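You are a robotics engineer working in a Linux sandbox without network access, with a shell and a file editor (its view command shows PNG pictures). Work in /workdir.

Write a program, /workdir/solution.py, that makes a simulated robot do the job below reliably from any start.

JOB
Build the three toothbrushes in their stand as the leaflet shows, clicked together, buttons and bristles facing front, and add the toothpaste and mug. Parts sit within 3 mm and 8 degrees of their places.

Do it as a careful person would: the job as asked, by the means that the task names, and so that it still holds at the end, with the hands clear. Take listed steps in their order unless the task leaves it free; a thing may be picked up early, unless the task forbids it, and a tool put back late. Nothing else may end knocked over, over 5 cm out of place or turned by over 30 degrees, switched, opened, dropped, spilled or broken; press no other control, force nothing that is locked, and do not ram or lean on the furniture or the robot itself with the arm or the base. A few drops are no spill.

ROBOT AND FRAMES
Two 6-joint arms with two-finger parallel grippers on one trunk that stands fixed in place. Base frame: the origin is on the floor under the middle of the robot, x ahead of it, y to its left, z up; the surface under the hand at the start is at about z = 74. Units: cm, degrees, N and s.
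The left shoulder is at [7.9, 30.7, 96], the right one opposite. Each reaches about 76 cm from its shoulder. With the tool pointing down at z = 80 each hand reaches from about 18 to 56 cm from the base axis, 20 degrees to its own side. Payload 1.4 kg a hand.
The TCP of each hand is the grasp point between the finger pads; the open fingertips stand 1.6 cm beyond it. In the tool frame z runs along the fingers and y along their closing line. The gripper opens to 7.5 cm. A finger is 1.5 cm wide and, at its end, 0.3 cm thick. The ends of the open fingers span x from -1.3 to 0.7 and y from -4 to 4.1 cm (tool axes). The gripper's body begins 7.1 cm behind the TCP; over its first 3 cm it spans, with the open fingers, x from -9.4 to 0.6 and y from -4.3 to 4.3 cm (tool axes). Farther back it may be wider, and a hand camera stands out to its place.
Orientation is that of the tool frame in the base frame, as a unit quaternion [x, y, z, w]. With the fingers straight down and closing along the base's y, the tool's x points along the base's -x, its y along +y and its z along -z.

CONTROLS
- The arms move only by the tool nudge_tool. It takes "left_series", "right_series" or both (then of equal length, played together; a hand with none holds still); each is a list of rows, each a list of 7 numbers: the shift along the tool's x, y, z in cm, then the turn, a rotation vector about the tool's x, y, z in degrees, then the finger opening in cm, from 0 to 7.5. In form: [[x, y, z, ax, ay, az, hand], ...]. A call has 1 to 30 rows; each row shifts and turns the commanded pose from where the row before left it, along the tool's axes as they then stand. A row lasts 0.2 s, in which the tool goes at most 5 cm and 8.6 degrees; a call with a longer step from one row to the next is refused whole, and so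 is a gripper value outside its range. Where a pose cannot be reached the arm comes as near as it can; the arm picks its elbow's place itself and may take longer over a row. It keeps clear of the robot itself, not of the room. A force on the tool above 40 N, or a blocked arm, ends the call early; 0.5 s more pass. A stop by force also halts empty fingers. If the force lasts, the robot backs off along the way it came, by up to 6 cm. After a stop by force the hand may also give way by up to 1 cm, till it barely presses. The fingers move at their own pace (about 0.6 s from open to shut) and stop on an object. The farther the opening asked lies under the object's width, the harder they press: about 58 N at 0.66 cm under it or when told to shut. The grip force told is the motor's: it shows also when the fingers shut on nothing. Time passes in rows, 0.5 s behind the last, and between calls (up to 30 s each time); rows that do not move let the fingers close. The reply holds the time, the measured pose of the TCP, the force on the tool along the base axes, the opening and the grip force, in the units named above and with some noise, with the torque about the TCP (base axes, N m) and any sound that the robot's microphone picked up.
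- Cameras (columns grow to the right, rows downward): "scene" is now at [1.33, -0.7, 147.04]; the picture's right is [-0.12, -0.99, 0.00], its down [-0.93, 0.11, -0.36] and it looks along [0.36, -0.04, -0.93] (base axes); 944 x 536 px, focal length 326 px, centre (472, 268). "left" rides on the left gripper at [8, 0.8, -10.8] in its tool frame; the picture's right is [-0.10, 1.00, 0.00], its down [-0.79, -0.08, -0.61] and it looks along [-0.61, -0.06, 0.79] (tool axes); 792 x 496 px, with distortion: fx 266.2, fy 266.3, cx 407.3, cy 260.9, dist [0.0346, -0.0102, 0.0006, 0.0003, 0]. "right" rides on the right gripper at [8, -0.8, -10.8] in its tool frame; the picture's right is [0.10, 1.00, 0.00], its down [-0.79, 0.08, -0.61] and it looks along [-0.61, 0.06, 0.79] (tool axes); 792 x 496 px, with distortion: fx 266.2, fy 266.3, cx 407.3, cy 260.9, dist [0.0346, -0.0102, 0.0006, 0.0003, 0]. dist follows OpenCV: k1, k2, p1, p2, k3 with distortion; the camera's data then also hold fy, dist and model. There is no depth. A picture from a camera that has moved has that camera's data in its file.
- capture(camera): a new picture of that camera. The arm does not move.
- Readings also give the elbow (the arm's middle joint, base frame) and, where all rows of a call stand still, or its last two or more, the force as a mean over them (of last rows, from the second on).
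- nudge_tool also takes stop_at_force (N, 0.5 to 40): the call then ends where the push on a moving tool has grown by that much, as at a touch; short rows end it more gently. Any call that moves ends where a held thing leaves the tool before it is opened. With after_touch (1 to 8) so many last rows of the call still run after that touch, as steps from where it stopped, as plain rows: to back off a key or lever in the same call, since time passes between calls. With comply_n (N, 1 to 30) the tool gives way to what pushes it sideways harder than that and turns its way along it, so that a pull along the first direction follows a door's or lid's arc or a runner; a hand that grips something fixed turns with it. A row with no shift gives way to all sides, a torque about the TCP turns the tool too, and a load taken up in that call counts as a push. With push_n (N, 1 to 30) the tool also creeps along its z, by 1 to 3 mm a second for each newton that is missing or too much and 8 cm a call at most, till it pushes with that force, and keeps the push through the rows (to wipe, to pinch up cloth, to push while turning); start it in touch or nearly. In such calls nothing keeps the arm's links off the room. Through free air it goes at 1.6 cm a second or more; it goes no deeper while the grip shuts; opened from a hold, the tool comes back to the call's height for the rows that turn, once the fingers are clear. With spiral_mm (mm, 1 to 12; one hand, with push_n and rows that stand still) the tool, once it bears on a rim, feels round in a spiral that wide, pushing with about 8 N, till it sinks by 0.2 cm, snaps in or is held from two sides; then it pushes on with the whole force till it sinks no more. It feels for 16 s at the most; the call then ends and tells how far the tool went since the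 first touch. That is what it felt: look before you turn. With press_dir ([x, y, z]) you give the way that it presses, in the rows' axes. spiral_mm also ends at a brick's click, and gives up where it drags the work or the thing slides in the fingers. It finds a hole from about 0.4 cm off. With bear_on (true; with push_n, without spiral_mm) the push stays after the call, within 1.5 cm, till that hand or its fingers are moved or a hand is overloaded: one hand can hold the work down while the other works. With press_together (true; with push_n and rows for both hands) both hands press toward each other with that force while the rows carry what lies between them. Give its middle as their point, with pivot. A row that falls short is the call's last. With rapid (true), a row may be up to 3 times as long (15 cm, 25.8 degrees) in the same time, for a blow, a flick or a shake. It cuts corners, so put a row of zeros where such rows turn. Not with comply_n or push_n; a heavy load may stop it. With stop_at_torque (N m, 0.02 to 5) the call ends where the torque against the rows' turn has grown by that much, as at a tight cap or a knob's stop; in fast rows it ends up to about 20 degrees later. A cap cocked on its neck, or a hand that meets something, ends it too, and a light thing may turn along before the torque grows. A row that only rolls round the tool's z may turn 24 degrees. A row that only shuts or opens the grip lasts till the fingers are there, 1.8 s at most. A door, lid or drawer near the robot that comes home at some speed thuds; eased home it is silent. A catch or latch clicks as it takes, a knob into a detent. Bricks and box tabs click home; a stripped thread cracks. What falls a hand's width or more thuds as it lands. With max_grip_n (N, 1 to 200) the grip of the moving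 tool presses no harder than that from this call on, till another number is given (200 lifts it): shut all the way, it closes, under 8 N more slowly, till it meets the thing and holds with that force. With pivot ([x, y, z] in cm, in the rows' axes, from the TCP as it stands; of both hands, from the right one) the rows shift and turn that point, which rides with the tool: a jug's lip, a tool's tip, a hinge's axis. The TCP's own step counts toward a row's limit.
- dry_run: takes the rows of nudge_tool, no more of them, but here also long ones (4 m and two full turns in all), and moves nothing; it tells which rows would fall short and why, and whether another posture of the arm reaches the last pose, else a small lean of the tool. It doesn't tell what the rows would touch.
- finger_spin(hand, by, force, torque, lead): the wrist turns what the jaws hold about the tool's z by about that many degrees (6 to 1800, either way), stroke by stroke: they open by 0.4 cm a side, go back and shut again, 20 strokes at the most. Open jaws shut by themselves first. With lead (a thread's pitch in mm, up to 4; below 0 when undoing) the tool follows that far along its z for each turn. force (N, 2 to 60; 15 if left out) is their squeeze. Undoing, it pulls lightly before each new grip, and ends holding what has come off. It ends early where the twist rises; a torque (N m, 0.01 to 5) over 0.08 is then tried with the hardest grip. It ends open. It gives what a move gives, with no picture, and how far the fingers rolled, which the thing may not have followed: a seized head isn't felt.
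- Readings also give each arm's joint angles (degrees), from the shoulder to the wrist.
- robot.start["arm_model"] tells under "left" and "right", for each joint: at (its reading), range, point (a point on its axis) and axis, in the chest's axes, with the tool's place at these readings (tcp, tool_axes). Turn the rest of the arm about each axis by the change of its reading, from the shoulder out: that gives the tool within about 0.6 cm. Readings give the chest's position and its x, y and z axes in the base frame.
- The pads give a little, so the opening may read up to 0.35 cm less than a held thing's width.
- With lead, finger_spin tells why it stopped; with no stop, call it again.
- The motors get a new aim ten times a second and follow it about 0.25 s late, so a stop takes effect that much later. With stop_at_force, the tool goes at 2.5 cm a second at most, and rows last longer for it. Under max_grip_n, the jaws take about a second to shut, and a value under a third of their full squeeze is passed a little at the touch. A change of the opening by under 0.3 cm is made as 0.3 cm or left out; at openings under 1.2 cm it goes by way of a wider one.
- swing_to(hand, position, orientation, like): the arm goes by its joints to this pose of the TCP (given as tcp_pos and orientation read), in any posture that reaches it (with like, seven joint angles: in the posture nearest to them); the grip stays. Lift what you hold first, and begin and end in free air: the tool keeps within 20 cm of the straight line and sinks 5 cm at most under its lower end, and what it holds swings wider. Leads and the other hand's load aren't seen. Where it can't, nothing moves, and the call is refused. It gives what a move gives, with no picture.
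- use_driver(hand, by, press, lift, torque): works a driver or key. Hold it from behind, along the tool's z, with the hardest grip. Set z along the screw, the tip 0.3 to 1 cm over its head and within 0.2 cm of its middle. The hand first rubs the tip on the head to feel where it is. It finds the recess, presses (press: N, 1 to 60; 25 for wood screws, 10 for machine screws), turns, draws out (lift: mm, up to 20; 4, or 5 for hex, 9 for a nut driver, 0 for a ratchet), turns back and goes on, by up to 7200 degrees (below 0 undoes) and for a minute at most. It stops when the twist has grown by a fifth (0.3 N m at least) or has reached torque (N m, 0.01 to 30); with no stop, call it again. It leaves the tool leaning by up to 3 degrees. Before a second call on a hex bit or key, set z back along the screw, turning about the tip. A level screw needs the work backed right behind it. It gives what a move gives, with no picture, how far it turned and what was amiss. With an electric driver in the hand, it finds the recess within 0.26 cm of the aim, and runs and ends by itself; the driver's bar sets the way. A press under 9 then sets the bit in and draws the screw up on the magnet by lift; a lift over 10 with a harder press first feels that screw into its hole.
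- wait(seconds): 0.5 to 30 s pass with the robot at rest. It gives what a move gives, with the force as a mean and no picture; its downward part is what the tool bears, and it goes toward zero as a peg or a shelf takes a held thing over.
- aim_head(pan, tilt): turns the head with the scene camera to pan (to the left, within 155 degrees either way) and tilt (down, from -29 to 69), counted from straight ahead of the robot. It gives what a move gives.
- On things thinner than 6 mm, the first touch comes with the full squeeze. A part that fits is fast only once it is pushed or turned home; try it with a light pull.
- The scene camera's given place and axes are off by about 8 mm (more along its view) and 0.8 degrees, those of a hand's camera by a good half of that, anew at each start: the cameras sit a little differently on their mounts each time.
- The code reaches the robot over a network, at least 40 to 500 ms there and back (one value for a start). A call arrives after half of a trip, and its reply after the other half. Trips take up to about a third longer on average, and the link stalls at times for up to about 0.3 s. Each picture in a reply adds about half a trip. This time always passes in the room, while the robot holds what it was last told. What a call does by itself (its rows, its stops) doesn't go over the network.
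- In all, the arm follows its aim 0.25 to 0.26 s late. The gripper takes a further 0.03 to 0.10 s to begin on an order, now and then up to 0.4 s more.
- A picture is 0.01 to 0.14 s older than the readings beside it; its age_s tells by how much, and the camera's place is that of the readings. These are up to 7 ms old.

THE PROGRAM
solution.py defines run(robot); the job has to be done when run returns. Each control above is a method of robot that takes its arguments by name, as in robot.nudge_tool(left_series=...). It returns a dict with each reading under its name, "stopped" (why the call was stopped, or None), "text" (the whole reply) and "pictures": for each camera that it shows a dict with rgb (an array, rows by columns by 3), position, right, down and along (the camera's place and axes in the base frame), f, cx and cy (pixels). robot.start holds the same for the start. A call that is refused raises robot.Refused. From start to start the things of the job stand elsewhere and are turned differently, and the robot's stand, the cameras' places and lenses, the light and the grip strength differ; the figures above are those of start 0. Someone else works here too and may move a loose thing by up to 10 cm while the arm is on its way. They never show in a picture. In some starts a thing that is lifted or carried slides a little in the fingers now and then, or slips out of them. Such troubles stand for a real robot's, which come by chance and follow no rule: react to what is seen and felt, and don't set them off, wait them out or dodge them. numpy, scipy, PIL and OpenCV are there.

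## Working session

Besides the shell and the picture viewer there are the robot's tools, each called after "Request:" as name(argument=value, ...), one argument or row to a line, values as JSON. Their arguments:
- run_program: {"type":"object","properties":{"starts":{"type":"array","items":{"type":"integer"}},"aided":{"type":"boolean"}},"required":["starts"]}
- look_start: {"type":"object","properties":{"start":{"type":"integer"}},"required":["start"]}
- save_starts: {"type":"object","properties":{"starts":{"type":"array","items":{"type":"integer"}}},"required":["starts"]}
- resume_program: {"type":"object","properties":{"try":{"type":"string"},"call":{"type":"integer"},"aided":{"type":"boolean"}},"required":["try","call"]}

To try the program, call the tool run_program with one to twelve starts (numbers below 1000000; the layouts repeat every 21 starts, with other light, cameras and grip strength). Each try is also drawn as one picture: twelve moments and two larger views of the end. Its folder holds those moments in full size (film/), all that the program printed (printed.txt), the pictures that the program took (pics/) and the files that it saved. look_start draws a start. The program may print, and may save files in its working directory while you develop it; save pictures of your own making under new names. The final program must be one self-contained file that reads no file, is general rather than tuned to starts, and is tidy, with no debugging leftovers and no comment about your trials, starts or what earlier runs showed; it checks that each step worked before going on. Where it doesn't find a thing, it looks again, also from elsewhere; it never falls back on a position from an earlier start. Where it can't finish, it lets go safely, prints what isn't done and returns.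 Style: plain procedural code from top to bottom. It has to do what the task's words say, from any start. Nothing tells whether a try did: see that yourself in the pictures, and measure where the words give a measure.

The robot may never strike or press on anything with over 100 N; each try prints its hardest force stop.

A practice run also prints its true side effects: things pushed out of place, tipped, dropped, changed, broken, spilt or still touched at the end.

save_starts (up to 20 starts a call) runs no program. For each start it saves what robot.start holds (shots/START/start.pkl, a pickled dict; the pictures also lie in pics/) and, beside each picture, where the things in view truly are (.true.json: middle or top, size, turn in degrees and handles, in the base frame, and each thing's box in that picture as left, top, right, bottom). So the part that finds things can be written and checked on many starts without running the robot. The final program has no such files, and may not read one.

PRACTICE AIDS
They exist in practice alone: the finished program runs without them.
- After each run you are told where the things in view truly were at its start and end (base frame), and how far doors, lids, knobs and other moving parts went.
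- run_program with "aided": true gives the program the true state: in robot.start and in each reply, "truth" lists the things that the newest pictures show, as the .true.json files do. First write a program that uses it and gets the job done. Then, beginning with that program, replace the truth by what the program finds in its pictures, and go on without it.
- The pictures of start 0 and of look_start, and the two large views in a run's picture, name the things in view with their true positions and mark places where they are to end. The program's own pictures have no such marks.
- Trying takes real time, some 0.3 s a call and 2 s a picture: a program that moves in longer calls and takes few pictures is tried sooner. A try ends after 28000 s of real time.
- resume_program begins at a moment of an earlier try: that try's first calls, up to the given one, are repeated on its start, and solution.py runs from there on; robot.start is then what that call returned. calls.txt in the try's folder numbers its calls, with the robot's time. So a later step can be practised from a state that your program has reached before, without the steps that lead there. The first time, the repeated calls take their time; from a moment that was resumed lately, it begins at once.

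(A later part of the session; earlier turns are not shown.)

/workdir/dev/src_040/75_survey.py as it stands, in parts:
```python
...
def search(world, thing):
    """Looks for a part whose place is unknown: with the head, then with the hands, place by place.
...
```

Request:
run_program(
  starts=[98,132,141,151,136,134,121,128],
  aided=true,
)

```text
start 98: the program ran to its end; ended at 471 s after 162 calls; force stops 0; side effects: none; picture: runs/047_start98/film.png
truly, at the start (base frame, cm): toothbrush stand middle [47.7, 11.2, 75.4], turned -65.0 degrees; battery sleeve middle [42.8, 43.3, 76.4], turned 23.0 degrees; toothbrush battery middle [31.7, 12.9, 76.5], turned -90.0 degrees; battery sleeve middle [67.0, 35.3, 76.4], turned 154.0 degrees; toothbrush battery middle [43.6, 38.9, 76.5], turned -19.0 degrees; battery sleeve middle [36.6, 44.3, 76.4], turned 41.0 degrees; toothbrush battery middle [26.7, -6.3, 76.5], turned 126.0 degrees; toothpaste tube middle [51.4, 49.6, 80.3], turned 166.0 degrees; tooth mug middle [52.9, 39.3, 78.2], turned 72.0 degrees; motor unit middle [56.3, -18.5, 80.0], turned -76.0 degrees; brush head middle [50.9, -26.5, 78.5], turned -76.0 degrees; motor unit middle [57.9, -24.8, 80.0], turned -76.0 degrees; brush head middle [47.8, -13.9, 78.5], turned -76.0 degrees; motor unit middle [54.8, -12.2, 80.0], turned -76.0 degrees; brush head middle [49.4, -20.2, 78.5], turned -76.0 degrees; cell block middle [31.0, 27.0, 74.9], turned -90.0 degrees
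truly, at the end (base frame, cm): toothbrush stand middle [47.7, 11.2, 75.4], turned -65.0 degrees; battery sleeve middle [42.8, 43.3, 76.4], turned 23.0 degrees; toothbrush battery middle [31.7, 12.9, 76.5], turned -90.0 degrees; battery sleeve middle [67.0, 35.3, 76.4], turned 154.0 degrees; toothbrush battery middle [43.6, 38.9, 76.5], turned -19.0 degrees; battery sleeve middle [36.6, 44.3, 76.4], turned 41.0 degrees; toothbrush battery middle [26.7, -6.3, 76.5], turned 126.0 degrees; toothpaste tube middle [50.4, 6.5, 81.1], turned 117.0 degrees; tooth mug middle [52.9, 39.3, 78.2], turned 72.0 degrees; motor unit middle [56.3, -18.5, 80.0], turned -76.0 degrees; brush head middle [50.9, -26.5, 78.5], turned -76.0 degrees; motor unit middle [57.9, -24.8, 80.0], turned -76.0 degrees; brush head middle [47.8, -13.9, 78.5], turned -76.0 degrees; motor unit middle [54.8, -12.2, 80.0], turned -76.0 degrees; brush head middle [49.4, -20.2, 78.5], turned -76.0 degrees; cell block middle [31.0, 27.0, 74.9], turned -90.0 degrees
force 26
placed True

start 132: the program ran to its end; ended at 417 s after 146 calls; force stops 0; side effects: none; picture: runs/047_start132/film.png
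truly, at the start (base frame, cm): toothbrush stand middle [62.1, -9.8, 75.4], turned 61.0 degrees; battery sleeve middle [55.7, 11.0, 76.4], turned -35.0 degrees; toothbrush battery middle [47.0, 9.7, 76.5], turned -86.0 degrees; battery sleeve middle [57.5, 18.3, 76.4], turned 62.0 degrees; toothbrush battery middle [37.3, 21.1, 76.5], turned 78.0 degrees; battery sleeve middle [49.2, 25.9, 76.4], turned -33.0 degrees; toothbrush battery middle [45.3, -5.9, 76.5], turned 178.0 degrees; toothpaste tube middle [61.3, 33.9, 80.3], turned -32.0 degrees; tooth mug middle [65.8, 15.8, 78.2], turned -50.0 degrees; motor unit middle [50.7, -38.9, 80.0], turned -56.0 degrees; brush head middle [48.4, -48.3, 78.5], turned -56.0 degrees; motor unit middle [54.4, -44.3, 80.0], turned -56.0 degrees; brush head middle [41.1, -37.6, 78.5], turned -56.0 degrees; motor unit middle [47.1, -33.5, 80.0], turned -56.0 degrees; brush head middle [44.8, -43.0, 78.5], turned -56.0 degrees; peg board middle [47.8, -40.9, 75.3], turned -56.0 degrees
truly, at the end (base frame, cm): toothbrush stand middle [62.1, -9.8, 75.4], turned 61.0 degrees; battery sleeve middle [55.7, 11.0, 76.4], turned -35.0 degrees; toothbrush battery middle [47.0, 9.7, 76.5], turned -86.0 degrees; battery sleeve middle [57.5, 18.3, 76.4], turned 62.0 degrees; toothbrush battery middle [37.3, 21.1, 76.5], turned 78.0 degrees; battery sleeve middle [49.2, 25.9, 76.4], turned -33.0 degrees; toothbrush battery middle [45.3, -5.9, 76.5], turned 178.0 degrees; toothpaste tube middle [64.4, -5.0, 81.1], turned -119.0 degrees; tooth mug middle [65.8, 15.8, 78.2], turned -50.0 degrees; motor unit middle [50.7, -38.9, 80.0], turned -56.0 degrees; brush head middle [48.4, -48.3, 78.5], turned -56.0 degrees; motor unit middle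 [54.4, -44.3, 80.0], turned -56.0 degrees; brush head middle [41.1, -37.6, 78.5], turned -56.0 degrees; motor unit middle [47.1, -33.5, 80.0], turned -56.0 degrees; brush head middle [44.8, -43.0, 78.5], turned -56.0 degrees; peg board middle [47.8, -40.9, 75.3], turned -56.0 degrees
force 26
placed True

start 141: the program ran to its end; ended at 568 s after 200 calls; force stops 0; side effects: none; picture: runs/047_start141/film.png
truly, at the start (base frame, cm): toothbrush stand middle [46.0, 10.0, 75.4], turned -90.0 degrees; battery sleeve middle [63.0, 56.5, 76.4], turned 64.0 degrees; toothbrush battery middle [37.2, 13.1, 76.5], turned 67.0 degrees; battery sleeve middle [47.9, 43.9, 76.4], turned 179.0 degrees; toothbrush battery middle [34.6, 8.2, 76.5], turned -13.0 degrees; battery sleeve middle [37.7, 49.5, 76.4], turned 9.0 degrees; toothbrush battery middle [37.0, 3.4, 76.5], turned 151.0 degrees; toothpaste tube middle [49.4, 35.2, 80.3], turned 153.0 degrees; tooth mug middle [54.4, 22.3, 78.2], turned -1.0 degrees; motor unit middle [51.3, -19.3, 80.0], turned -65.0 degrees; brush head middle [47.6, -28.3, 78.5], turned -65.0 degrees; motor unit middle [54.1, -25.2, 80.0], turned -65.0 degrees; brush head middle [42.0, -16.6, 78.5], turned -65.0 degrees; motor unit middle [48.5, -13.5, 80.0], turned -65.0 degrees; brush head middle [44.8, -22.4, 78.5], turned -65.0 degrees; cell block middle [31.0, 22.0, 74.9], turned -90.0 degrees
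truly, at the end (base frame, cm): toothbrush stand middle [46.0, 10.0, 75.4], turned -90.0 degrees; battery sleeve middle [63.0, 56.5, 76.4], turned 64.0 degrees; toothbrush battery middle [37.2, 13.1, 76.5], turned 67.0 degrees; battery sleeve middle [47.9, 43.9, 76.4], turned 179.0 degrees; toothbrush battery middle [34.6, 8.2, 76.5], turned -13.0 degrees; battery sleeve middle [37.7, 49.5, 76.4], turned 9.0 degrees; toothbrush battery middle [37.0, 3.4, 76.5], turned 151.0 degrees; toothpaste tube middle [46.3, 4.6, 81.1], turned 92.0 degrees; tooth mug middle [54.4, 22.3, 78.2], turned -1.0 degrees; motor unit middle [51.3, -19.3, 80.0], turned -65.0 degrees; brush head middle [47.6, -28.3, 78.5], turned -65.0 degrees; motor unit middle [54.1, -25.2, 80.0], turned -65.0 degrees; brush head middle [42.0, -16.6, 78.5], turned -65.0 degrees; motor unit middle [48.5, -13.5, 80.0], turned -65.0 degrees; brush head middle [44.8, -22.4, 78.5], turned -65.0 degrees; cell block middle [31.0, 22.0, 74.9], turned -90.0 degrees
force 26
placed True

start 151: the program ran to its end; ended at 424 s after 149 calls; force stops 0; side effects: none; picture: runs/047_start151/film.png
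truly, at the start (base frame, cm): toothbrush stand middle [47.1, -2.4, 75.4], turned 90.0 degrees; battery sleeve middle [24.1, 2.5, 76.4], turned 127.0 degrees; toothbrush battery middle [49.6, 46.2, 76.5], turned 149.0 degrees; battery sleeve middle [55.0, -1.4, 76.4], turned -4.0 degrees; toothbrush battery middle [32.1, -17.0, 76.5], turned 63.0 degrees; battery sleeve middle [30.9, 26.3, 76.4], turned -86.0 degrees; toothbrush battery middle [37.2, 10.9, 76.5], turned 168.0 degrees; toothpaste tube middle [55.9, 33.8, 80.3], turned 47.0 degrees; tooth mug middle [49.6, 22.4, 78.2], turned 54.0 degrees; motor unit middle [55.9, -33.2, 80.0], turned -87.0 degrees; brush head middle [49.1, -40.1, 78.5], turned -87.0 degrees; motor unit middle [56.3, -39.7, 80.0], turned -87.0 degrees; brush head middle [48.3, -27.1, 78.5], turned -87.0 degrees; motor unit middle [55.5, -26.7, 80.0], turned -87.0 degrees; brush head middle [48.7, -33.6, 78.5], turned -87.0 degrees; cell block middle [31.0, 12.0, 74.9], turned -90.0 degrees
truly, at the end (base frame, cm): toothbrush stand middle [47.1, -2.4, 75.4], turned 90.0 degrees; battery sleeve middle [24.1, 2.5, 76.4], turned 127.0 degrees; toothbrush battery middle [49.6, 46.2, 76.5], turned 149.0 degrees; battery sleeve middle [55.0, -1.4, 76.4], turned -4.0 degrees; toothbrush battery middle [32.1, -17.0, 76.5], turned 63.0 degrees; battery sleeve middle [30.9, 26.3, 76.4], turned -86.0 degrees; toothbrush battery middle [37.2, 10.9, 76.5], turned 168.0 degrees; toothpaste tube middle [46.6, 3.0, 81.1], turned -91.0 degrees; tooth mug middle [44.1, 23.4, 78.2], turned 56.0 degrees; motor unit middle [55.9, -33.2, 80.0], turned -87.0 degrees; brush head middle [49.1, -40.1, 78.5], turned -87.0 degrees; motor unit middle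 [56.3, -39.7, 80.0], turned -87.0 degrees; brush head middle [48.3, -27.1, 78.5], turned -87.0 degrees; motor unit middle [55.5, -26.7, 80.0], turned -87.0 degrees; brush head middle [48.7, -33.6, 78.5], turned -87.0 degrees
force 26
placed True

start 136: the program ran to its end; ended at 508 s after 182 calls; force stops 0; side effects: none; picture: runs/047_start136/film.png
truly, at the start (base frame, cm): toothbrush stand middle [51.0, 0.0, 75.4], turned -90.0 degrees; battery sleeve middle [45.1, 36.6, 76.4], turned -176.0 degrees; toothbrush battery middle [63.3, -5.5, 76.5], turned 88.0 degrees; battery sleeve middle [49.1, 43.2, 76.4], turned -28.0 degrees; toothbrush battery middle [42.8, 6.9, 76.5], turned 102.0 degrees; battery sleeve middle [51.0, 26.5, 76.4], turned -73.0 degrees; toothbrush battery middle [60.4, -22.0, 76.5], turned 151.0 degrees; toothpaste tube middle [66.1, 30.1, 80.3], turned 174.0 degrees; tooth mug middle [62.7, 10.0, 78.2], turned 12.0 degrees; motor unit middle [49.1, -35.8, 80.0], turned -72.0 degrees; brush head middle [44.3, -44.2, 78.5], turned -72.0 degrees; motor unit middle [51.2, -42.0, 80.0], turned -72.0 degrees; brush head middle [40.3, -31.9, 78.5], turned -72.0 degrees; motor unit middle [47.1, -29.7, 80.0], turned -72.0 degrees; brush head middle [42.3, -38.1, 78.5], turned -72.0 degrees; peg board middle [45.8, -36.9, 75.3], turned -72.0 degrees
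truly, at the end (base frame, cm): toothbrush stand middle [51.0, 0.0, 75.4], turned -90.0 degrees; battery sleeve middle [45.1, 36.6, 76.4], turned -176.0 degrees; toothbrush battery middle [63.3, -5.5, 76.5], turned 88.0 degrees; battery sleeve middle [49.1, 43.2, 76.4], turned -28.0 degrees; toothbrush battery middle [42.8, 6.9, 76.5], turned 102.0 degrees; battery sleeve middle [51.0, 26.5, 76.4], turned -73.0 degrees; toothbrush battery middle [60.4, -22.0, 76.5], turned 151.0 degrees; toothpaste tube middle [51.5, -5.5, 81.1], turned -87.0 degrees; tooth mug middle [62.7, 10.0, 78.2], turned 12.0 degrees; motor unit middle [49.1, -35.8, 80.0], turned -72.0 degrees; brush head middle [44.3, -44.2, 78.5], turned -72.0 degrees; motor unit middle [51.2, -42.0, 80.0], turned -72.0 degrees; brush head middle [40.3, -31.9, 78.5], turned -72.0 degrees; motor unit middle [47.1, -29.7, 80.0], turned -72.0 degrees; brush head middle [42.3, -38.1, 78.5], turned -72.0 degrees; peg board middle [45.8, -36.9, 75.3], turned -72.0 degrees
force 26
placed True

start 134: the program ran to its end; ended at 502 s after 176 calls; force stops 0; side effects: none; picture: runs/047_start134/film.png
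truly, at the start (base frame, cm): toothbrush stand middle [50.8, 10.4, 75.4], turned -88.0 degrees; battery sleeve middle [61.4, 19.3, 76.4], turned 151.0 degrees; toothbrush battery middle [51.4, 49.3, 76.5], turned -96.0 degrees; battery sleeve middle [38.8, 8.6, 76.4], turned 1.0 degrees; toothbrush battery middle [68.4, 37.8, 76.5], turned 136.0 degrees; battery sleeve middle [37.1, 43.6, 76.4], turned -119.0 degrees; toothbrush battery middle [61.3, 2.2, 76.5], turned -12.0 degrees; toothpaste tube middle [52.5, 33.2, 80.3], turned -63.0 degrees; tooth mug middle [60.9, 33.7, 78.2], turned -136.0 degrees; motor unit middle [55.0, -18.4, 80.0], turned -53.0 degrees; brush head middle [53.1, -27.9, 78.5], turned -53.0 degrees; motor unit middle [58.8, -23.6, 80.0], turned -53.0 degrees; brush head middle [45.3, -17.5, 78.5], turned -53.0 degrees; motor unit middle [51.1, -13.2, 80.0], turned -53.0 degrees; brush head middle [49.2, -22.7, 78.5], turned -53.0 degrees; cell block middle [41.0, 22.0, 74.9], turned -90.0 degrees
truly, at the end (base frame, cm): toothbrush stand middle [50.8, 10.4, 75.4], turned -88.0 degrees; battery sleeve middle [61.4, 19.3, 76.4], turned 151.0 degrees; toothbrush battery middle [51.4, 49.3, 76.5], turned -96.0 degrees; battery sleeve middle [38.8, 8.6, 76.4], turned 1.0 degrees; toothbrush battery middle [68.4, 37.8, 76.5], turned 136.0 degrees; battery sleeve middle [37.1, 43.6, 76.4], turned -119.0 degrees; toothbrush battery middle [61.3, 2.2, 76.5], turned -12.0 degrees; toothpaste tube middle [51.4, 5.0, 81.1], turned 92.0 degrees; tooth mug middle [60.9, 33.7, 78.2], turned -136.0 degrees; motor unit middle [55.0, -18.4, 80.0], turned -53.0 degrees; brush head middle [53.1, -27.9, 78.5], turned -53.0 degrees; motor unit middle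 [58.8, -23.6, 80.0], turned -53.0 degrees; brush head middle [45.3, -17.5, 78.5], turned -53.0 degrees; motor unit middle [51.1, -13.2, 80.0], turned -53.0 degrees; brush head middle [49.2, -22.7, 78.5], turned -53.0 degrees
force 26
placed True

start 121: the program ran to its end; ended at 534 s after 178 calls; force stops 0; side effects: none; picture: runs/047_start121/film.png
truly, at the start (base frame, cm): toothbrush stand middle [40.4, 6.8, 75.4], turned -87.0 degrees; battery sleeve middle [20.9, 21.4, 76.4], turned 87.0 degrees; toothbrush battery middle [30.8, -3.7, 76.5], turned 136.0 degrees; battery sleeve middle [27.1, 5.5, 76.4], turned 61.0 degrees; toothbrush battery middle [55.4, 11.2, 76.5], turned -107.0 degrees; battery sleeve middle [31.8, 42.6, 76.4], turned -32.0 degrees; toothbrush battery middle [37.5, 36.3, 76.5], turned -129.0 degrees; toothpaste tube middle [58.4, 40.0, 80.3], turned 10.0 degrees; tooth mug middle [52.3, 22.8, 78.2], turned -131.0 degrees; motor unit middle [50.5, -23.9, 80.0], turned -108.0 degrees; brush head middle [41.6, -27.8, 78.5], turned -108.0 degrees; motor unit middle [48.4, -30.0, 80.0], turned -108.0 degrees; brush head middle [45.6, -15.4, 78.5], turned -108.0 degrees; motor unit middle [52.5, -17.7, 80.0], turned -108.0 degrees; brush head middle [43.6, -21.6, 78.5], turned -108.0 degrees; cell block middle [26.0, 22.0, 74.9], turned -90.0 degrees
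truly, at the end (base frame, cm): toothbrush stand middle [40.4, 6.8, 75.4], turned -87.0 degrees; battery sleeve middle [20.9, 21.4, 76.4], turned 87.0 degrees; toothbrush battery middle [30.8, -3.7, 76.5], turned 136.0 degrees; battery sleeve middle [27.1, 5.5, 76.4], turned 61.0 degrees; toothbrush battery middle [55.4, 11.2, 76.5], turned -107.0 degrees; battery sleeve middle [31.8, 42.6, 76.4], turned -32.0 degrees; toothbrush battery middle [37.5, 36.3, 76.5], turned -129.0 degrees; toothpaste tube middle [41.1, 1.5, 81.1], turned 94.0 degrees; tooth mug middle [52.3, 22.8, 78.2], turned -131.0 degrees; motor unit middle [50.5, -23.9, 80.0], turned -108.0 degrees; brush head middle [41.6, -27.8, 78.5], turned -108.0 degrees; motor unit middle [48.4, -30.0, 80.0], turned -108.0 degrees; brush head middle [45.6, -15.4, 78.5], turned -108.0 degrees; motor unit middle [52.5, -17.7, 80.0], turned -108.0 degrees; brush head middle [43.6, -21.6, 78.5], turned -108.0 degrees; cell block middle [26.0, 22.0, 74.9], turned -90.0 degrees
force 26
placed True

start 128: the program ran to its end; ended at 484 s after 170 calls; force stops 0; side effects: none; picture: runs/047_start128/film.png
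truly, at the start (base frame, cm): toothbrush stand middle [66.7, -3.9, 75.4], turned -102.0 degrees; battery sleeve middle [41.2, -0.6, 76.4], turned 58.0 degrees; toothbrush battery middle [54.6, -1.7, 76.5], turned 159.0 degrees; battery sleeve middle [50.0, 28.1, 76.4], turned -124.0 degrees; toothbrush battery middle [47.8, 22.1, 76.5], turned 39.0 degrees; battery sleeve middle [46.6, 4.8, 76.4], turned 142.0 degrees; toothbrush battery middle [53.3, 7.2, 76.5], turned -148.0 degrees; toothpaste tube middle [38.7, 35.7, 80.3], turned -140.0 degrees; tooth mug middle [59.6, 20.5, 78.2], turned -93.0 degrees; motor unit middle [49.7, -21.8, 80.0], turned -108.0 degrees; brush head middle [40.9, -25.8, 78.5], turned -108.0 degrees; motor unit middle [47.7, -28.0, 80.0], turned -108.0 degrees; brush head middle [44.9, -13.4, 78.5], turned -108.0 degrees; motor unit middle [51.8, -15.7, 80.0], turned -108.0 degrees; brush head middle [42.9, -19.6, 78.5], turned -108.0 degrees; peg board middle [46.4, -20.8, 75.3], turned -108.0 degrees
truly, at the end (base frame, cm): toothbrush stand middle [66.7, -3.9, 75.4], turned -102.0 degrees; battery sleeve middle [41.2, -0.6, 76.4], turned 58.0 degrees; toothbrush battery middle [54.6, -1.7, 76.5], turned 159.0 degrees; battery sleeve middle [50.0, 28.1, 76.4], turned -124.0 degrees; toothbrush battery middle [47.8, 22.1, 76.5], turned 39.0 degrees; battery sleeve middle [46.6, 4.8, 76.4], turned 142.0 degrees; toothbrush battery middle [53.3, 7.2, 76.5], turned -148.0 degrees; toothpaste tube middle [66.0, -9.3, 81.1], turned 106.0 degrees; tooth mug middle [59.6, 20.5, 78.2], turned -93.0 degrees; motor unit middle [49.7, -21.8, 80.0], turned -108.0 degrees; brush head middle [40.9, -25.8, 78.5], turned -108.0 degrees;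 motor unit middle [47.7, -28.0, 80.0], turned -108.0 degrees; brush head middle [44.9, -13.4, 78.5], turned -108.0 degrees; motor unit middle [51.8, -15.7, 80.0], turned -108.0 degrees; brush head middle [42.9, -19.6, 78.5], turned -108.0 degrees
force 26
placed False
```

```bash
cd /workdir/dev; cat > t98.py <<'E'
import glob,re,sys,numpy as np
R={}
for d in sorted(glob.glob(f'/workdir/runs/{sys.argv[1]}*')):
    rows=[l for l in open(d+'/notes.txt') if l.startswith('@ (')];out=[]
    sw=[float(re.search(r'before (\S+)',l)[1]) for l in rows][1:]+[0]
    for l,s in zip(rows,sw):
        o,m,r=re.match(r'@ \((.*?)\) m (\S+) (\S+)',l).groups();v=[float(x) for x in re.search(r'\[(.*?)\]',l)[1].split()]
        R.setdefault(m,[]).append((o,r=='IN',v,s));out.append(f"{m}{'+' if r=='IN' else '-'}{v[2]:.1f}/{s:.0f}")
    print(d[-8:],re.search(r'pitch (\d+)',rows[0])[1],' '.join(out),[l.strip() for l in open(d+'/notes.txt') if re.search('CANNOT|GONE|TUBE IN|TEXT|NOT HOME',l)])
for m,x in R.items():
    print(m,len(x),'in',{o:f"{sum(a[1] for a in x if a[0]==o)}/{sum(a[0]==o for a in x)}" for o in sorted({a[0] for a in x})},'swing rms',np.sqrt(np.mean([a[3]**2 for a in x])).round(1))
E
python3 t98.py 047
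```

```text
start121 37 1.0+-1.4/2 1.6+-1.7/2 0+-1.4/1 1.0+-1.8/2 0+-1.3/1 0+-1.5/-0 1.0+-2.0/0 1.6+-2.0/1 0+-1.3/0 1.0+-1.9/1 1.6+-1.9/0 ['CANNOT SEAT', 'TUBE IN 0.65']
start128 59 1.0+-1.8/3 1.6+-1.5/3 0+-1.2/1 1.6--0.3/-1 0+-1.3/1 1.0--0.3/-1 0+-1.6/1 1.6+-1.5/2 1.0+-1.7/2 0+-1.2/1 1.0+-1.9/3 1.6+-1.7/0 ["# 153 TEXT ['stopped in row 1 (right hand): the held thing left the tool; the commanded pose is now the measured one']"]
start132 60 1.6+-2.1/2 1.0+-1.4/1 0+-1.5/0 1.6+-2.1/2 0+-1.2/0 1.0+-1.5/1 0+-1.6/-1 1.0+-1.5/0 1.6+-2.2/1 1.0+-1.4/1 0--0.8/-1 1.6+-2.2/0 ['TUBE IN 0.93']
start134 44 0+-1.3/1 1.0+-1.9/2 1.6+-1.4/0 1.6--0.3/-2 0+-1.6/0 1.6+-1.5/1 0+-1.7/-1 1.0--0.6/-3 0+-1.3/2 1.6--0.6/-4 1.0--0.6/0 ['CANNOT SEAT', 'TUBE IN 0.86']
start136 36 0+-1.6/1 1.6+-2.0/2 1.0+-2.1/1 0+-1.4/1 1.6+-1.9/3 1.0+-1.6/2 1.6+-2.0/0 0+-1.5/0 0+-1.4/1 1.6+-2.1/2 1.0+-1.9/0 ['CANNOT SEAT', 'TUBE IN 0.8']
start141 37 0+-1.2/0 1.6+-1.5/2 0+-1.6/1 1.6+-2.0/2 1.0--0.3/-2 1.0+-1.4/1 0+-1.4/-0 1.6+-2.2/1 0+-1.3/1 1.6+-1.4/2 1.0+-1.6/0 ['CANNOT SEAT', 'TUBE IN 0.59', 'TUBE IN 0.77']
start151 30 0--0.1/0 1.6+-1.9/2 1.0--0.1/0 1.0+-2.0/2 1.6+-2.0/2 1.6--0.2/1 0--0.1/0 1.0--0.2/1 0+-1.4/-0 1.6+-2.1/2 1.0+-1.5/0 ['CANNOT SEAT', 'TUBE IN 0.83']
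_start98 61 1.6--0.4/1 0+-1.2/1 1.0--0.5/-0 0--0.5/-0 1.0--0.6/-1 1.6--0.5/-0 1.0--0.6/-1 1.6--0.5/-0 0+-1.2/0 0--0.9/0 1.6--0.6/-0 1.0--0.6/0 ['TUBE IN 0.85']
1.0 29 in {'-0.05, 0': '11/15', '-0.25, 0': '4/7', '0.15, 0': '4/7'} swing rms 1.5
1.6 31 in {'-0.05, 0': '13/16', '-0.25, 0': '4/7', '0.15, 0': '6/8'} swing rms 1.7
0 31 in {'-0.05, 0': '13/16', '-0.25, 0': '6/7', '0.15, 0': '7/8'} swing rms 0.8
```

```bash
cd /workdir/dev; ls; wc -l src/*.py; ls /workdir/runs | tail -30
```

```text
__pycache__
_st.py
a.png
b.png
ba.py
baf.py
build.py
cal.py
chk.py
dry2.pkl
dump.py
dv.py
e.py
e1.py
e10.py
e11.py
e12.py
e2.py
e3.py
e4.py
e5.py
e6.py
e7.py
e8.py
e9.py
ed.py
ex.py
fits.pkl
hooks.py
k.py
keep_solution.py
kin.py
lg.py
lib.py
log.py
m.py
mkres.py
mont.py
mont0.png
mont18.png
mont9.png
mouth.pkl
mouth_r.pkl
n.sh
n2.sh
n3.sh
o1
o1.txt
o2
o2.txt
o3
o_119.txt
o_121.txt
o_125.txt
o_128.txt
o_130.txt
o_131.txt
p
p6
ps.py
restore.py
shape.pkl
src
src_022
src_026
src_029
src_034
src_038
src_040
src_041
src_043
t1.py
t10.py
t11.py
t12.py
t13.py
t14.py
t15.py
t16.py
t17.py
t18.py
t19.py
t2.py
t20.py
t20b.py
t20c.py
t21.py
t22.py
t23.py
t24.py
t25.py
t26.py
t27.py
t28.py
t29.py
t3.py
t30.py
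t31.py
t32.py
t33.py
t34.py
t35.py
t36.py
t37.py
t38.py
t39.py
t4.py
t40.py
t41.py
t42.py
t43.py
t44.py
t45.py
t46.py
t47.py
t48.py
t49.py
t5.py
t50.py
t51.py
t52.py
t53.py
t54.py
t55.py
t56.py
t57.py
t58.py
t59.py
t6.py
t60.py
t61.py
t62.py
t63.py
t64.py
t65.py
t66.py
t67.py
t68.py
t7.py
t70.py
t71.py
t72.py
t73.py
t74.py
t75.py
t76.py
t77.py
t78.py
t8.py
t80.py
t81.py
t82.py
t83.py
t84.py
t85.py
t9.py
t90.py
t91.py
t92.py
t93.py
t94.py
t95.py
t96.py
t97.py
t98.py
v.py
x1.py
x10.pkl
x10.py
x11.py
x12.py
x12a.py
x12b.py
x13.py
x14.py
x2.py
x3.py
x4.py
x5.py
x6.py
x7.py
x8.py
x9.py
y1.py
y2.py
y3.py
    96 src/00_head.py
   125 src/10_geometry.py
    86 src/20_shapes.py
   224 src/30_vision.py
   133 src/40_arm.py
   274 src/50_scene.py
   101 src/60_plan.py
   184 src/61_legs.py
   132 src/70_sight.py
   259 src/75_survey.py
   414 src/80_work.py
    98 src/90_run.py
  2126 total
044_start121
044_start128
044_start132
044_start134
044_start136
044_start140
044_start141
044_start143
044_start151
044_start86
044_start98
045_start143
046_start101
046_start121
046_start132
046_start134
046_start136
046_start140
046_start141
046_start151
046_start86
046_start98
047_start121
047_start128
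047_start132
047_start134
047_start136
047_start141
047_start151
047_start98
```

```bash
cd /workdir/dev; cat src/80_work.py src/90_run.py
```

```text
# ---------------------------------------------------------------- taking a part

def pinch_height(held):
    """How far over its foot a part is between the finger pads."""
    return carry(inv(held), [[0, 0, 0.4]])[0, 2]


def shape_in_hand(thing, held):
    """A held part's shape: the tube gives between the fingers."""
    if thing["kind"] != "tube":
        return thing["shape"]
    squeeze = inv(held) @ np.diag([1, TUBE_SQUEEZE, 1, 1]) @ held
    return [solid(carry(squeeze, piece["points"]), piece["colour"]) for piece in thing["shape"]]


def pinch_frame(view, held):
    """The place where a part is held, with z along the part and y along the fingers' closing line."""
    return view["tool"] @ held @ shift([0, 0, pinch_height(held)]) @ spin(2, yaw_of(inv(held) @ spin(2, 90)) - 90)


def fit_load(world, arm, view, spread, search, drop=0, swing=0):
    """Fits the held part to a picture, starting from a guess of how far it has slid down and swung."""
    thing, held = arm["load"]
    blockers = [*in_the_way(world, view, thing), (view["tool"], shadow_shape(arm["width"]))]
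    frame = pinch_frame(view, held)
    slipped = lifted(frame, -drop) @ spin(1, swing)
    pose = slipped @ inv(frame) @ view["tool"] @ held
    return fit(view, shape_in_hand(thing, held), pose, spread, search, blockers, slipped)


def see_load(world, arm, view):
    """Measures how the part sits in the hand. Returns whether it is still there.

    A part that fits badly may have slid down or swung between the pads; that is believed only as
    far as the picture settles it. The tube swings easily, but being tapered it has slid only if
    the opening has changed; held by its edges, it doesn't show its turn.
    """
    thing, held = arm["load"]
    if arm["width"] < 0.4:
        return False
    hinged = thing["kind"] == "tube" and abs(arm["width"] - arm["pinch"]) < 0.1
    slips, spread = (SWINGS, np.array(SWING_SPREAD)) if hinged else (SLIPS, np.array(SLIP_SPREAD))
    frame, yaw = pinch_frame(view, held), 1 if thing["kind"] in ("motor", "tube") and arm["width"] < 3 else 0.01
    best = fit_load(world, arm, view, [0.05, 0.15, 0.03, 2, 1, yaw] if hinged else [0.05, 0.15, 0.06, 2, 0.4, yaw], 0.6)
    for drop, swing in slips * int(best["share"] < 0.88):
        seen = fit_load(world, arm, view, spread, 1.0, drop, swing)
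        if seen["count"]:
            step, doubt = step_between(frame, seen["pose"] @ inv(view["tool"] @ held) @ frame), narrowed(spread, seen)
            seen["share"] -= 0.1 + 0.02 * drop + 0.007 * abs(step[4]) * doubt[4]
            if seen["share"] > best["share"] and doubt[2] < 0.16 and (frame[:3, :3] @ step[:3])[2] < 0.4:
                best = seen
    if best["share"] > 0.35:
        arm.update(load=(thing, inv(view["tool"]) @ best["pose"]), pinch=arm["width"])
    return True


def reach_for(world, thing, leg):
    """Brings the open fingers around a part, by sight. Returns the last picture, or None if that failed.

    A lying part may be lost in the fingers' shadow; it is then taken to be where it was last seen.
    """
    arm, expected = leg["arm"], thing["pose"]
    arm["leg"] = leg
    if not travel(world, arm, joints_for(arm, expected @ leg["clear"]), leg["opening"], settle=True):
        return None
    view = look(arm)
    on_peg = thing["pegged"] and see_board(world, view)
    if not see_part(world, view, thing, 0.9 if on_peg else 2.0):
        thing["rough"] = True
        relocate(world, view, thing)
        return None
    if norm((thing["pose"] - expected)[:3, 3]) > 2:
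        return None
    way = [thing["pose"] @ leg["clear"]]
    for allowed in (1, 1, 1.5, 2.5):
        if not slide(arm, [*way, lifted(thing["pose"], -0.15 * fallen(thing)) @ leg["tool"]]):
            break
        view, way = look(arm), []
        if not (see_part(world, view, thing, 0.6, by_colour=False) or see_part(world, view, thing, 1.5) or lies(thing)):
            break
        miss = step_between(lifted(thing["pose"], -0.15 * fallen(thing)) @ leg["tool"], view["tool"])
        if norm(miss[:3]) < 0.25 * allowed and norm(miss[3:]) < 3 * allowed:
            return view
    let_go(arm)
    return None


def take(world, thing, leg):
    """Grips a part and lifts it. Returns whether it is in the hand."""
    arm, view = leg["arm"], reach_for(world, thing, leg)
    if view is None:
        return False
    set_fingers(arm, 0, thing["force"])
    if fallen(thing):
        gripped = 0.65 * leg["width"] - 0.2 < arm["width"] < leg["width"] + 0.6
    else:
        gripped = abs(arm["width"] + 0.1 - leg["width"]) < 0.45
    if not gripped:
        thing["rough"] = not thing["pegged"]
        let_go(arm)
        return False
    held = inv(view["tool"]) @ thing["pose"]
    arm.update(load=(thing, shift([0, -carry(held, [[0, 0, pinch_height(held)]])[0, 1], 0]) @ held), pinch=arm["width"])
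    thing["pegged"] = thing["clicked"] = arm["clicked"] = False
    slide(arm, [lifted(tool_at(arm), LIFT)], 1.0, False)
    if not see_load(world, arm, look(arm)):
        give_up_load(world, arm)
        return False
    short = LIFT - (tool_at(arm) @ arm["load"][1] - thing["pose"])[2, 3]
    if short > 1.1:
        slide(arm, [lifted(tool_at(arm), short + 0.3)], 1.0, False)
    return True


def let_go(arm):
    """Opens the fingers and draws the hand clear of the part."""
    tool, leg = tool_at(arm), arm["leg"]
    play(arm, [arm["aim"]] * 3, leg["opening"])
    if arm["adrift"]:
        play(arm, arm["aim"] + tremor(np.linspace(3, 0, 7)))
        arm["lag"] = arm["aim"] - arm["joints"]
    arm["load"] = None
    slide(arm, [tool, tool @ inv(leg["tool"]) @ leg["clear"]], 1.5, False)


def give_up_load(world, arm):
    """Opens the fingers and draws the hand up after a part has slipped; the part has to be found again.

    The tube may still hang by its thin crimp, so where there is room the hand first goes down to its height.
    """
    thing, tip = arm["load"][0], carry(tool_at(arm), [[0, 0, 1.6]])[0]
    thing.update(pose=None, last_seen=tip, stalls=0)
    arm["load"] = None
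    low = lifted(tool_at(arm), min(TABLE + SIZES["tube"][2] - tip[2], 0))
    if (thing["kind"] == "tube" and min(gap_to(other, [*tip[:2], TABLE]) for other in others(world)) > 2
            and least_gap(world, arm, joints_for(arm, low[None]), 0)[0] > 0.5):
        slide(arm, [low], 1.0, False)
    play(arm, [arm["aim"]] * 3, arm["leg"]["opening"])
    slide(arm, [lifted(tool_at(arm), 5)], 1.5, False)


# ---------------------------------------------------------------- putting a part in its place

def see_seat(world, arm, view):
    """Where the held part's seat is as a hand's picture shows it, by the stand and the part below; or None."""
    thing, held = arm["load"]
    stand, base, seat = world["stand"], base_of(world, thing), seat_of(world, thing)
    load = (view["tool"] @ held, thing["shape"])
    frame = shift(carry(seat, [[0, 0, thing["rim"] - thing["home"]]])[0])
    spread = np.array([0.3, 0.3, 0.2, 0.3, 0.3, 0.4])
    seen = fit(view, stand["shape"], stand["pose"], spread, 1.0, [load, *in_the_way(world, view, thing, stand)], frame)
    error = np.eye(4)
    if seen["share"] > 0.55:
        error, spread = seen["pose"] @ inv(stand["pose"]), narrowed(spread, seen)
    if base is not None:
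        pose, search = error @ seat_of(world, base), 0.3 + 2 * spread[:2].max()
        below = fit(view, base["shape"], pose, np.hypot(spread, [0.1, 0.1, 0.03, 0.3, 0.3, 1.5]), search,
                    [load, *in_the_way(world, view, thing, base)], error @ frame)
        if below["share"] > 0.45:
            return shift(((below["pose"] @ inv(pose) - np.eye(4)) @ error @ frame)[:3, 3]) @ error @ seat
    return error @ seat if seen["share"] > 0.55 else None


def follow_stand(world, arm, view):
    """Looks for a stand that has shifted in a hand's picture, and gives it its new pose."""
    stand, (thing, held) = world["stand"], arm["load"]
    blockers = [(view["tool"] @ held, thing["shape"]), *in_the_way(world, view, thing, stand)]
    seen = fit(view, stand["shape"], stand["pose"], [1.5, 1.5, 0.2, 0.3, 0.3, 3], 3.0, blockers)
    if seen["share"] > 0.6 and seen["count"] > 60:
        move_slab(world, stand, upright([*seen["pose"][:2, 3], TABLE], yaw_of(seen["pose"])))


def foot_over(arm, seat):
    """The held part's foot beside its seat's axis (x, y) and over the table (z)."""
    thing, held = arm["load"]
    return (inv(seat) @ tool_at(arm) @ held)[:3, 3] + [0, 0, thing["home"]]


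def tool_for(arm, seat, height):
    """The tool's pose that has the held part's foot on its seat's axis at a height over the table."""
    thing, held = arm["load"]
    return seat @ shift([0, 0, height - thing["home"]]) @ inv(held)


def can_seat(world, arm, seat):
    """Whether the hand has room to bring the part home as it now sits in the fingers."""
    thing = arm["load"][0]
    joints = joints_for(arm, tool_for(arm, seat, thing["release"])[None])
    gaps = clearance(arm, joints, hand_balls(arm["width"]), others(world, thing, base_of(world, thing), world["stand"]))
    return joint_room(joints)[0] > 0 and gaps.min() > 0


def line_up(world, arm, turn, known):
    """Brings the held part close over its seat. Returns the seat's pose, or None if that failed.

    A seat that is out of view is taken to be where it is known to be, if it is.
    """
    thing, seats = arm["load"][0], []
    for number in range(2):
        view = look(arm)
        if not see_load(world, arm, view):
            return None
        seat = see_seat(world, arm, view)
        if seat is None or norm((seat - seat_of(world, thing))[:2, 3]) > 1.5:
            follow_stand(world, arm, view)
            seat = see_seat(world, arm, view)
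        known = known if seat is None else seat @ turn
        if known is None or not can_seat(world, arm, seat_of(world, thing) @ turn):
            return None
        seats.append(known)
        if number == 0 and not slide(arm, [tool_for(arm, known, thing["hover"])]):
            return None
    return seats[1] @ motion(0.4 * step_between(seats[1], seats[0]))


def creep(arm, seat):
    """Lowers the held part under a light push for as long as it gives way. Returns where its foot ends.

    The tube would swing under a push, so it is only lowered.
    """
    thing = arm["load"][0]
    height = thing["rim"]
    if thing["kind"] == "tube":
        sink(arm, tool_for(arm, seat, height - 0.75))
        if foot_over(arm, seat)[2] < height - 0.33:
            sink(arm, tool_for(arm, seat, height - 1.4))
        return foot_over(arm, seat)
    for _ in range(3):
        sink(arm, tool_for(arm, seat, height - 0.3), 1.5)
        before, height = height, foot_over(arm, seat)[2]
        if not thing["rim"] - DEEP < height < before - 0.2 or arm["clicked"] or arm["adrift"]:
            break
    return foot_over(arm, seat)


def press_home(arm, seat):
    """Pushes the held part straight down, harder each time, until it snaps in. Returns whether it did."""
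    home, newton = joints_for(arm, tool_for(arm, seat, arm["load"][0]["home"])) + arm["lag"], give(arm, 1)
    play(arm, np.linspace(arm["aim"], home + 3 * newton, 7)[1:])
    for push in PUSHES:
        if not arm["clicked"]:
            forces = np.linspace(3, push, 5)
            play(arm, home + np.outer([*forces, *forces[::-1]], newton), rapid=True)
    if not arm["adrift"]:
        play(arm, np.linspace(arm["aim"], home, 4)[1:])
    return arm["clicked"]


def try_spot(world, arm, seat, offset):
    """Lowers the held part at one spot over its seat and brings it home if it goes in. Returns whether it did.

    The tube may swing aside instead of going in, so that is checked by sight.
    """
    thing = arm["load"][0]
    guess = shift(spin(2, yaw_of(tool_at(arm) @ FINGERS_DOWN))[:3, :2] @ offset) @ seat
    way = [lifted(tool_at(arm), thing["hover"] - foot_over(arm, seat)[2]), tool_for(arm, guess, thing["hover"])]
    if not slide(arm, way) or arm["width"] < 0.4:
        return False
    foot = creep(arm, guess)
    beside = norm(foot[:2]) > 0.9 or (thing["kind"] == "head" and foot[2] < thing["rim"] - DEEP)
    if arm["width"] < 0.4 or ((foot[2] > thing["entered"] or beside) and not arm["clicked"]):
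        return False
    found = guess @ shift([*foot[:2] / 3, 0])
    if thing["kind"] in PEG_ROWS:
        return press_home(arm, found)
    sink(arm, tool_for(arm, found, thing["release"]), 0.5)
    if foot_over(arm, seat)[2] > thing["release"] + 0.55:
        return False
    return thing["kind"] != "tube" or fit_load(world, arm, look(arm), [0.2, 0.2, 0.2, 2, 3, 2], 0.8)["share"] > 0.6


def back_out(arm, seat):
    """Lifts the held part straight up if it is low over its seat. Returns whether it is clear of the seat."""
    for _ in range(4):
        foot = foot_over(arm, seat)
        short = arm["load"][0]["hover"] + 1 - foot[2]
        if short < 0.7 or norm(foot[:2]) > 4:
            return True
        slide(arm, [lifted(tool_at(arm), short)], 1.0)
        if arm["adrift"]:
            anchor(arm)
    return short < 1.5


def insert(world, thing, leg):
    """Carries the held part to its seat and puts it in. Returns the seat as this arm saw it, or None if that failed.

    The tube swings in the fingers when it meets the rim, so it is lined up anew for each try.
    """
    arm, seat = leg["arm"], None
    over = tool_for(arm, seat_of(world, thing) @ leg["goal"], thing["hover"] + 1.3)
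    if not travel(world, arm, joints_for(arm, over), settle=True):
        return None
    for offsets in TUBE_FEELS if thing["kind"] == "tube" else FEELS:
        seat = line_up(world, arm, leg["goal"], seat)
        if seat is None:
            return None
        for offset in offsets:
            if try_spot(world, arm, seat, offset):
                return seat
            if arm["width"] < 0.4:
                return None
            if arm["adrift"]:
                break
        if not back_out(arm, seat):
            break
    return None


def set_down(world, arm, spot):
    """Lowers the held part onto the table. Returns whether it got there."""
    thing = arm["load"][0]
    arrived = travel(world, arm, joints_for(arm, lifted(spot, 2.0) @ inv(arm["load"][1])), settle=True)
    if not arrived or not see_load(world, arm, look(arm)):
        return False
    held = arm["load"][1]
    slide(arm, [lifted(spot, 0.6) @ inv(held)])
    sink(arm, lifted(spot, -0.25) @ inv(held))
    pose, was_down = tool_at(arm) @ held, fallen(thing)
    if tilt_of(spot) > 45:
        thing.update(pose=pose, rough=True)
    else:
        thing.update(pose=upright([*pose[:2, 3], TABLE], yaw_of(pose)), yaw_doubt=180 if was_down else 2)
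    return arm["width"] > 0.4


def put_aside(world, arm):
    """Sets the held part down on a free spot that the hand reaches with its present grip, or else where it came from.

    A part that doesn't come off its seat is left there.
    """
    thing, leg = arm["load"][0], arm["leg"]
    if not back_out(arm, seat_of(world, thing)):
        thing.update(pose=tool_at(arm) @ arm["load"][1], rough=True)
        return
    for _ in range(3):
        tool, spots = inv(arm["load"][1]), free_spots(world, thing, lies(thing))
        clear = tool @ inv(leg["tool"]) @ leg["clear"]
        grip = dict(tool=tool[None], clear=clear[None], opening=np.r_[leg["opening"]], width=np.r_[leg["width"]])
        costs = grip_costs(world, thing, spots, grip, LIFT)[:, list(SIDE).index(arm["hand"]), 0]
        costs += norm(spots[:, :3, 3] - tool_at(arm)[:3, 3], axis=1) / 20
        spot = spots[costs.argmin()] if np.isfinite(costs).any() else thing["pose"]
        if set_down(world, arm, spot) or arm["width"] < 0.4:
            return
        thing["misses"].append((arm["hand"], spot @ tool))


def sits_right(world, thing):
    """Whether a part is all the way down in its seat, rightly turned, and has clicked if it has to."""
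    step = step_between(seat_of(world, thing), thing["pose"])
    turned = thing["kind"] == "tube" and (thing["yaw_doubt"] > 6 or abs(wrap(step[5], 180)) > 5.5)
    return at_seat(world, thing) and (thing["clicked"] if thing["kind"] in PEG_ROWS else step[2] < 0.5 and not turned)


def see_home(world, arm, thing, error):
    """Checks by sight that a part that was let go in its seat has come to rest there.

    error is how far off this arm saw the seat.
    """
    view = look(arm)
    view.update(pose=inv(error) @ view["pose"], robot=[(inv(error) @ pose, shape) for pose, shape in view["robot"]])
    thing["yaw_doubt"] = 1
    there = in_sleeve(world, view, thing) if thing["kind"] == "battery" else see_part(world, view, thing, 0.8)
    thing["rough"] = not there
    return there and sits_right(world, thing)


def face_front(world, head, leg):
    """Checks which way a finished brush faces, and twists it a little if two pictures agree that it is askew."""
    arm, seat = leg["arm"], head["pose"]
    views = [look(arm)]
    first, second = see_askew(world, views[0], head), None
    if first is None or not 5 < abs(first) < 20:
        return
    while second is None and len(views) < 4:
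        views.append(look_at(world, head, carry(seat, [[0, 0, MARK_HEIGHTS["head"]]])[0], 4, (0, 15, 30), views))
        if views[-1] is None:
            return
        second = see_askew(world, views[-1], head)
    if second is None or abs(second - first) > 5 or abs(second) < 4:
        return
    head["pose"] = seat @ spin(2, first)
    make_room(world, arm)
    if reach_for(world, head, leg) is not None:
        set_fingers(arm, 0)
        slide(arm, [head["pose"] @ spin(2, -0.75 * first) @ inv(head["pose"]) @ tool_at(arm)])
        let_go(arm)
    head.update(pose=seat, rough=False)


def do_leg(world, thing, leg):
    """Takes a part and brings it to its seat or to a spot on the table. Returns whether that got anywhere."""
    arm, start = leg["arm"], thing["pose"]
    make_room(world, arm)
    if not take(world, thing, leg):
        thing["misses"].append((arm["hand"], start @ leg["tool"]))
        return False
    survey(world)
    goal = seat_of(world, thing) @ leg["goal"] if leg["to_seat"] else leg["goal"]
    seat = insert(world, thing, leg) if leg["to_seat"] else None
    done = seat is not None if leg["to_seat"] else set_down(world, arm, goal)
    if not done and arm["width"] > 0.4:
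        thing["misses"].append((arm["hand"], goal @ leg["tool"]))
        put_aside(world, arm)
    if not done and arm["width"] < 0.4:
        give_up_load(world, arm)
        return True
    let_go(arm)
    if seat is not None:
        thing.update(pose=seat_of(world, thing) @ leg["goal"], clicked=arm["clicked"])
        thing["placed"] = thing["clicked"] or see_home(world, arm, thing, seat @ inv(thing["pose"]))
    if thing["kind"] == "head" and thing["placed"]:
        face_front(world, thing, leg)
    return done
# ---------------------------------------------------------------- the job

def is_due(world, thing):
    """Whether the parts that come before this one in its brush are in place."""
    return all(other["placed"] for other in world["parts"]
               if other.get("hole") == thing.get("hole") and other["home"] < thing["home"])


def next_part(world):
    """The part to work on: one that is lost or has fallen, or else one of the leaflet's earliest open step.

    Before the brushes grow tall, the tube and the mug are made sure to stay within reach.
    """
    todo = [thing for thing in world["parts"]
            if not thing["placed"] and thing["tries"] < MOST_TRIES and thing["stalls"] < MOST_STALLS]
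    upset = [thing for thing in todo if thing["pose"] is None or thing["rough"] or fallen(thing)]
    for thing in upset:
        if thing["stalls"] < 2:
            return thing
    for kinds in STEPS:
        for thing in todo:
            if "motor" in kinds and not thing["reachable"] and thing["stalls"] < 2:
                return thing
        due = [thing for thing in todo if thing["kind"] in kinds and is_due(world, thing)]
        due = [thing for thing in due if thing["stalls"] == min(other["stalls"] for other in due)]
        if due:
            first = [thing for thing in due if any(thing is other for other in upset)]
            return (first or best_order(world, due)[1])[0]
    return None


def work_on(world, thing):
    """Does what a part needs next: finding, a closer look or a carry. Returns whether that got anywhere."""
    if thing["pose"] is None:
        return look_for(world, thing)
    if thing["rough"]:
        return inspect(world, thing)
    if thing["kind"] in TURN_PERIOD and thing["yaw_doubt"] >= 6 and not fallen(thing):
        return find_turn(world, thing)
    if sits_right(world, thing):
        thing["placed"] = True
        return True
    if not thing["reachable"] and not fallen(thing):
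        leg = plan_early_leg(world, thing)
        thing["reachable"] = leg is None or thing["stalls"] > 1
        return thing["reachable"] or do_leg(world, thing, leg)
    leg = plan_leg(world, thing)
    return leg is not None and do_leg(world, thing, leg)


def get_ready(world):
    """Clears the head's view, finds the things and measures the arms. Returns whether the job can begin."""
    for arm in world["arms"]:
        glide(arm, [PARKED[arm["hand"]]])
    for pan, tilt in ((0, 55), (0, 63), (20, 55), (-20, 55)):
        world["robot"].aim_head(pan=pan, tilt=tilt)
        if first_survey(world, scene_view(world)):
            break
    else:
        return False
    for arm in world["arms"]:
        calibrate(world, arm)
        make_room(world)
    return any(arm["ready"] for arm in world["arms"])


def work_through(world):
    """Works on one part after another. A step that breaks off counts as one that got nowhere."""
    while True:
        survey(world)
        thing = next_part(world)
        if thing is None:
            return
        thing["tries"] += 1
        try:
            thing["stalls"] += not work_on(world, thing)
        except (world["robot"].Refused, ValueError) as trouble:
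            print(f"A step with the {name_of(thing)} broke off: {trouble}")
            thing["stalls"] += 1
            for arm in world["arms"]:
                if arm["load"]:
                    put_aside(world, arm)
                    let_go(arm)


def name_of(thing):
    return f"{thing.get('hole', '')} {thing['kind']}".strip()


def run(robot):
    """Does the job, and then goes over it once more with the arms out of the head's view."""
    world = new_world(robot)
    ready = get_ready(world)
    for _ in range(2 * ready):
        work_through(world)
        make_room(world)
    left = [name_of(thing) for thing in world["parts"] if not thing["placed"]]
    print("Not in place: " + ", ".join(left) if left else "All parts are in place.")
```

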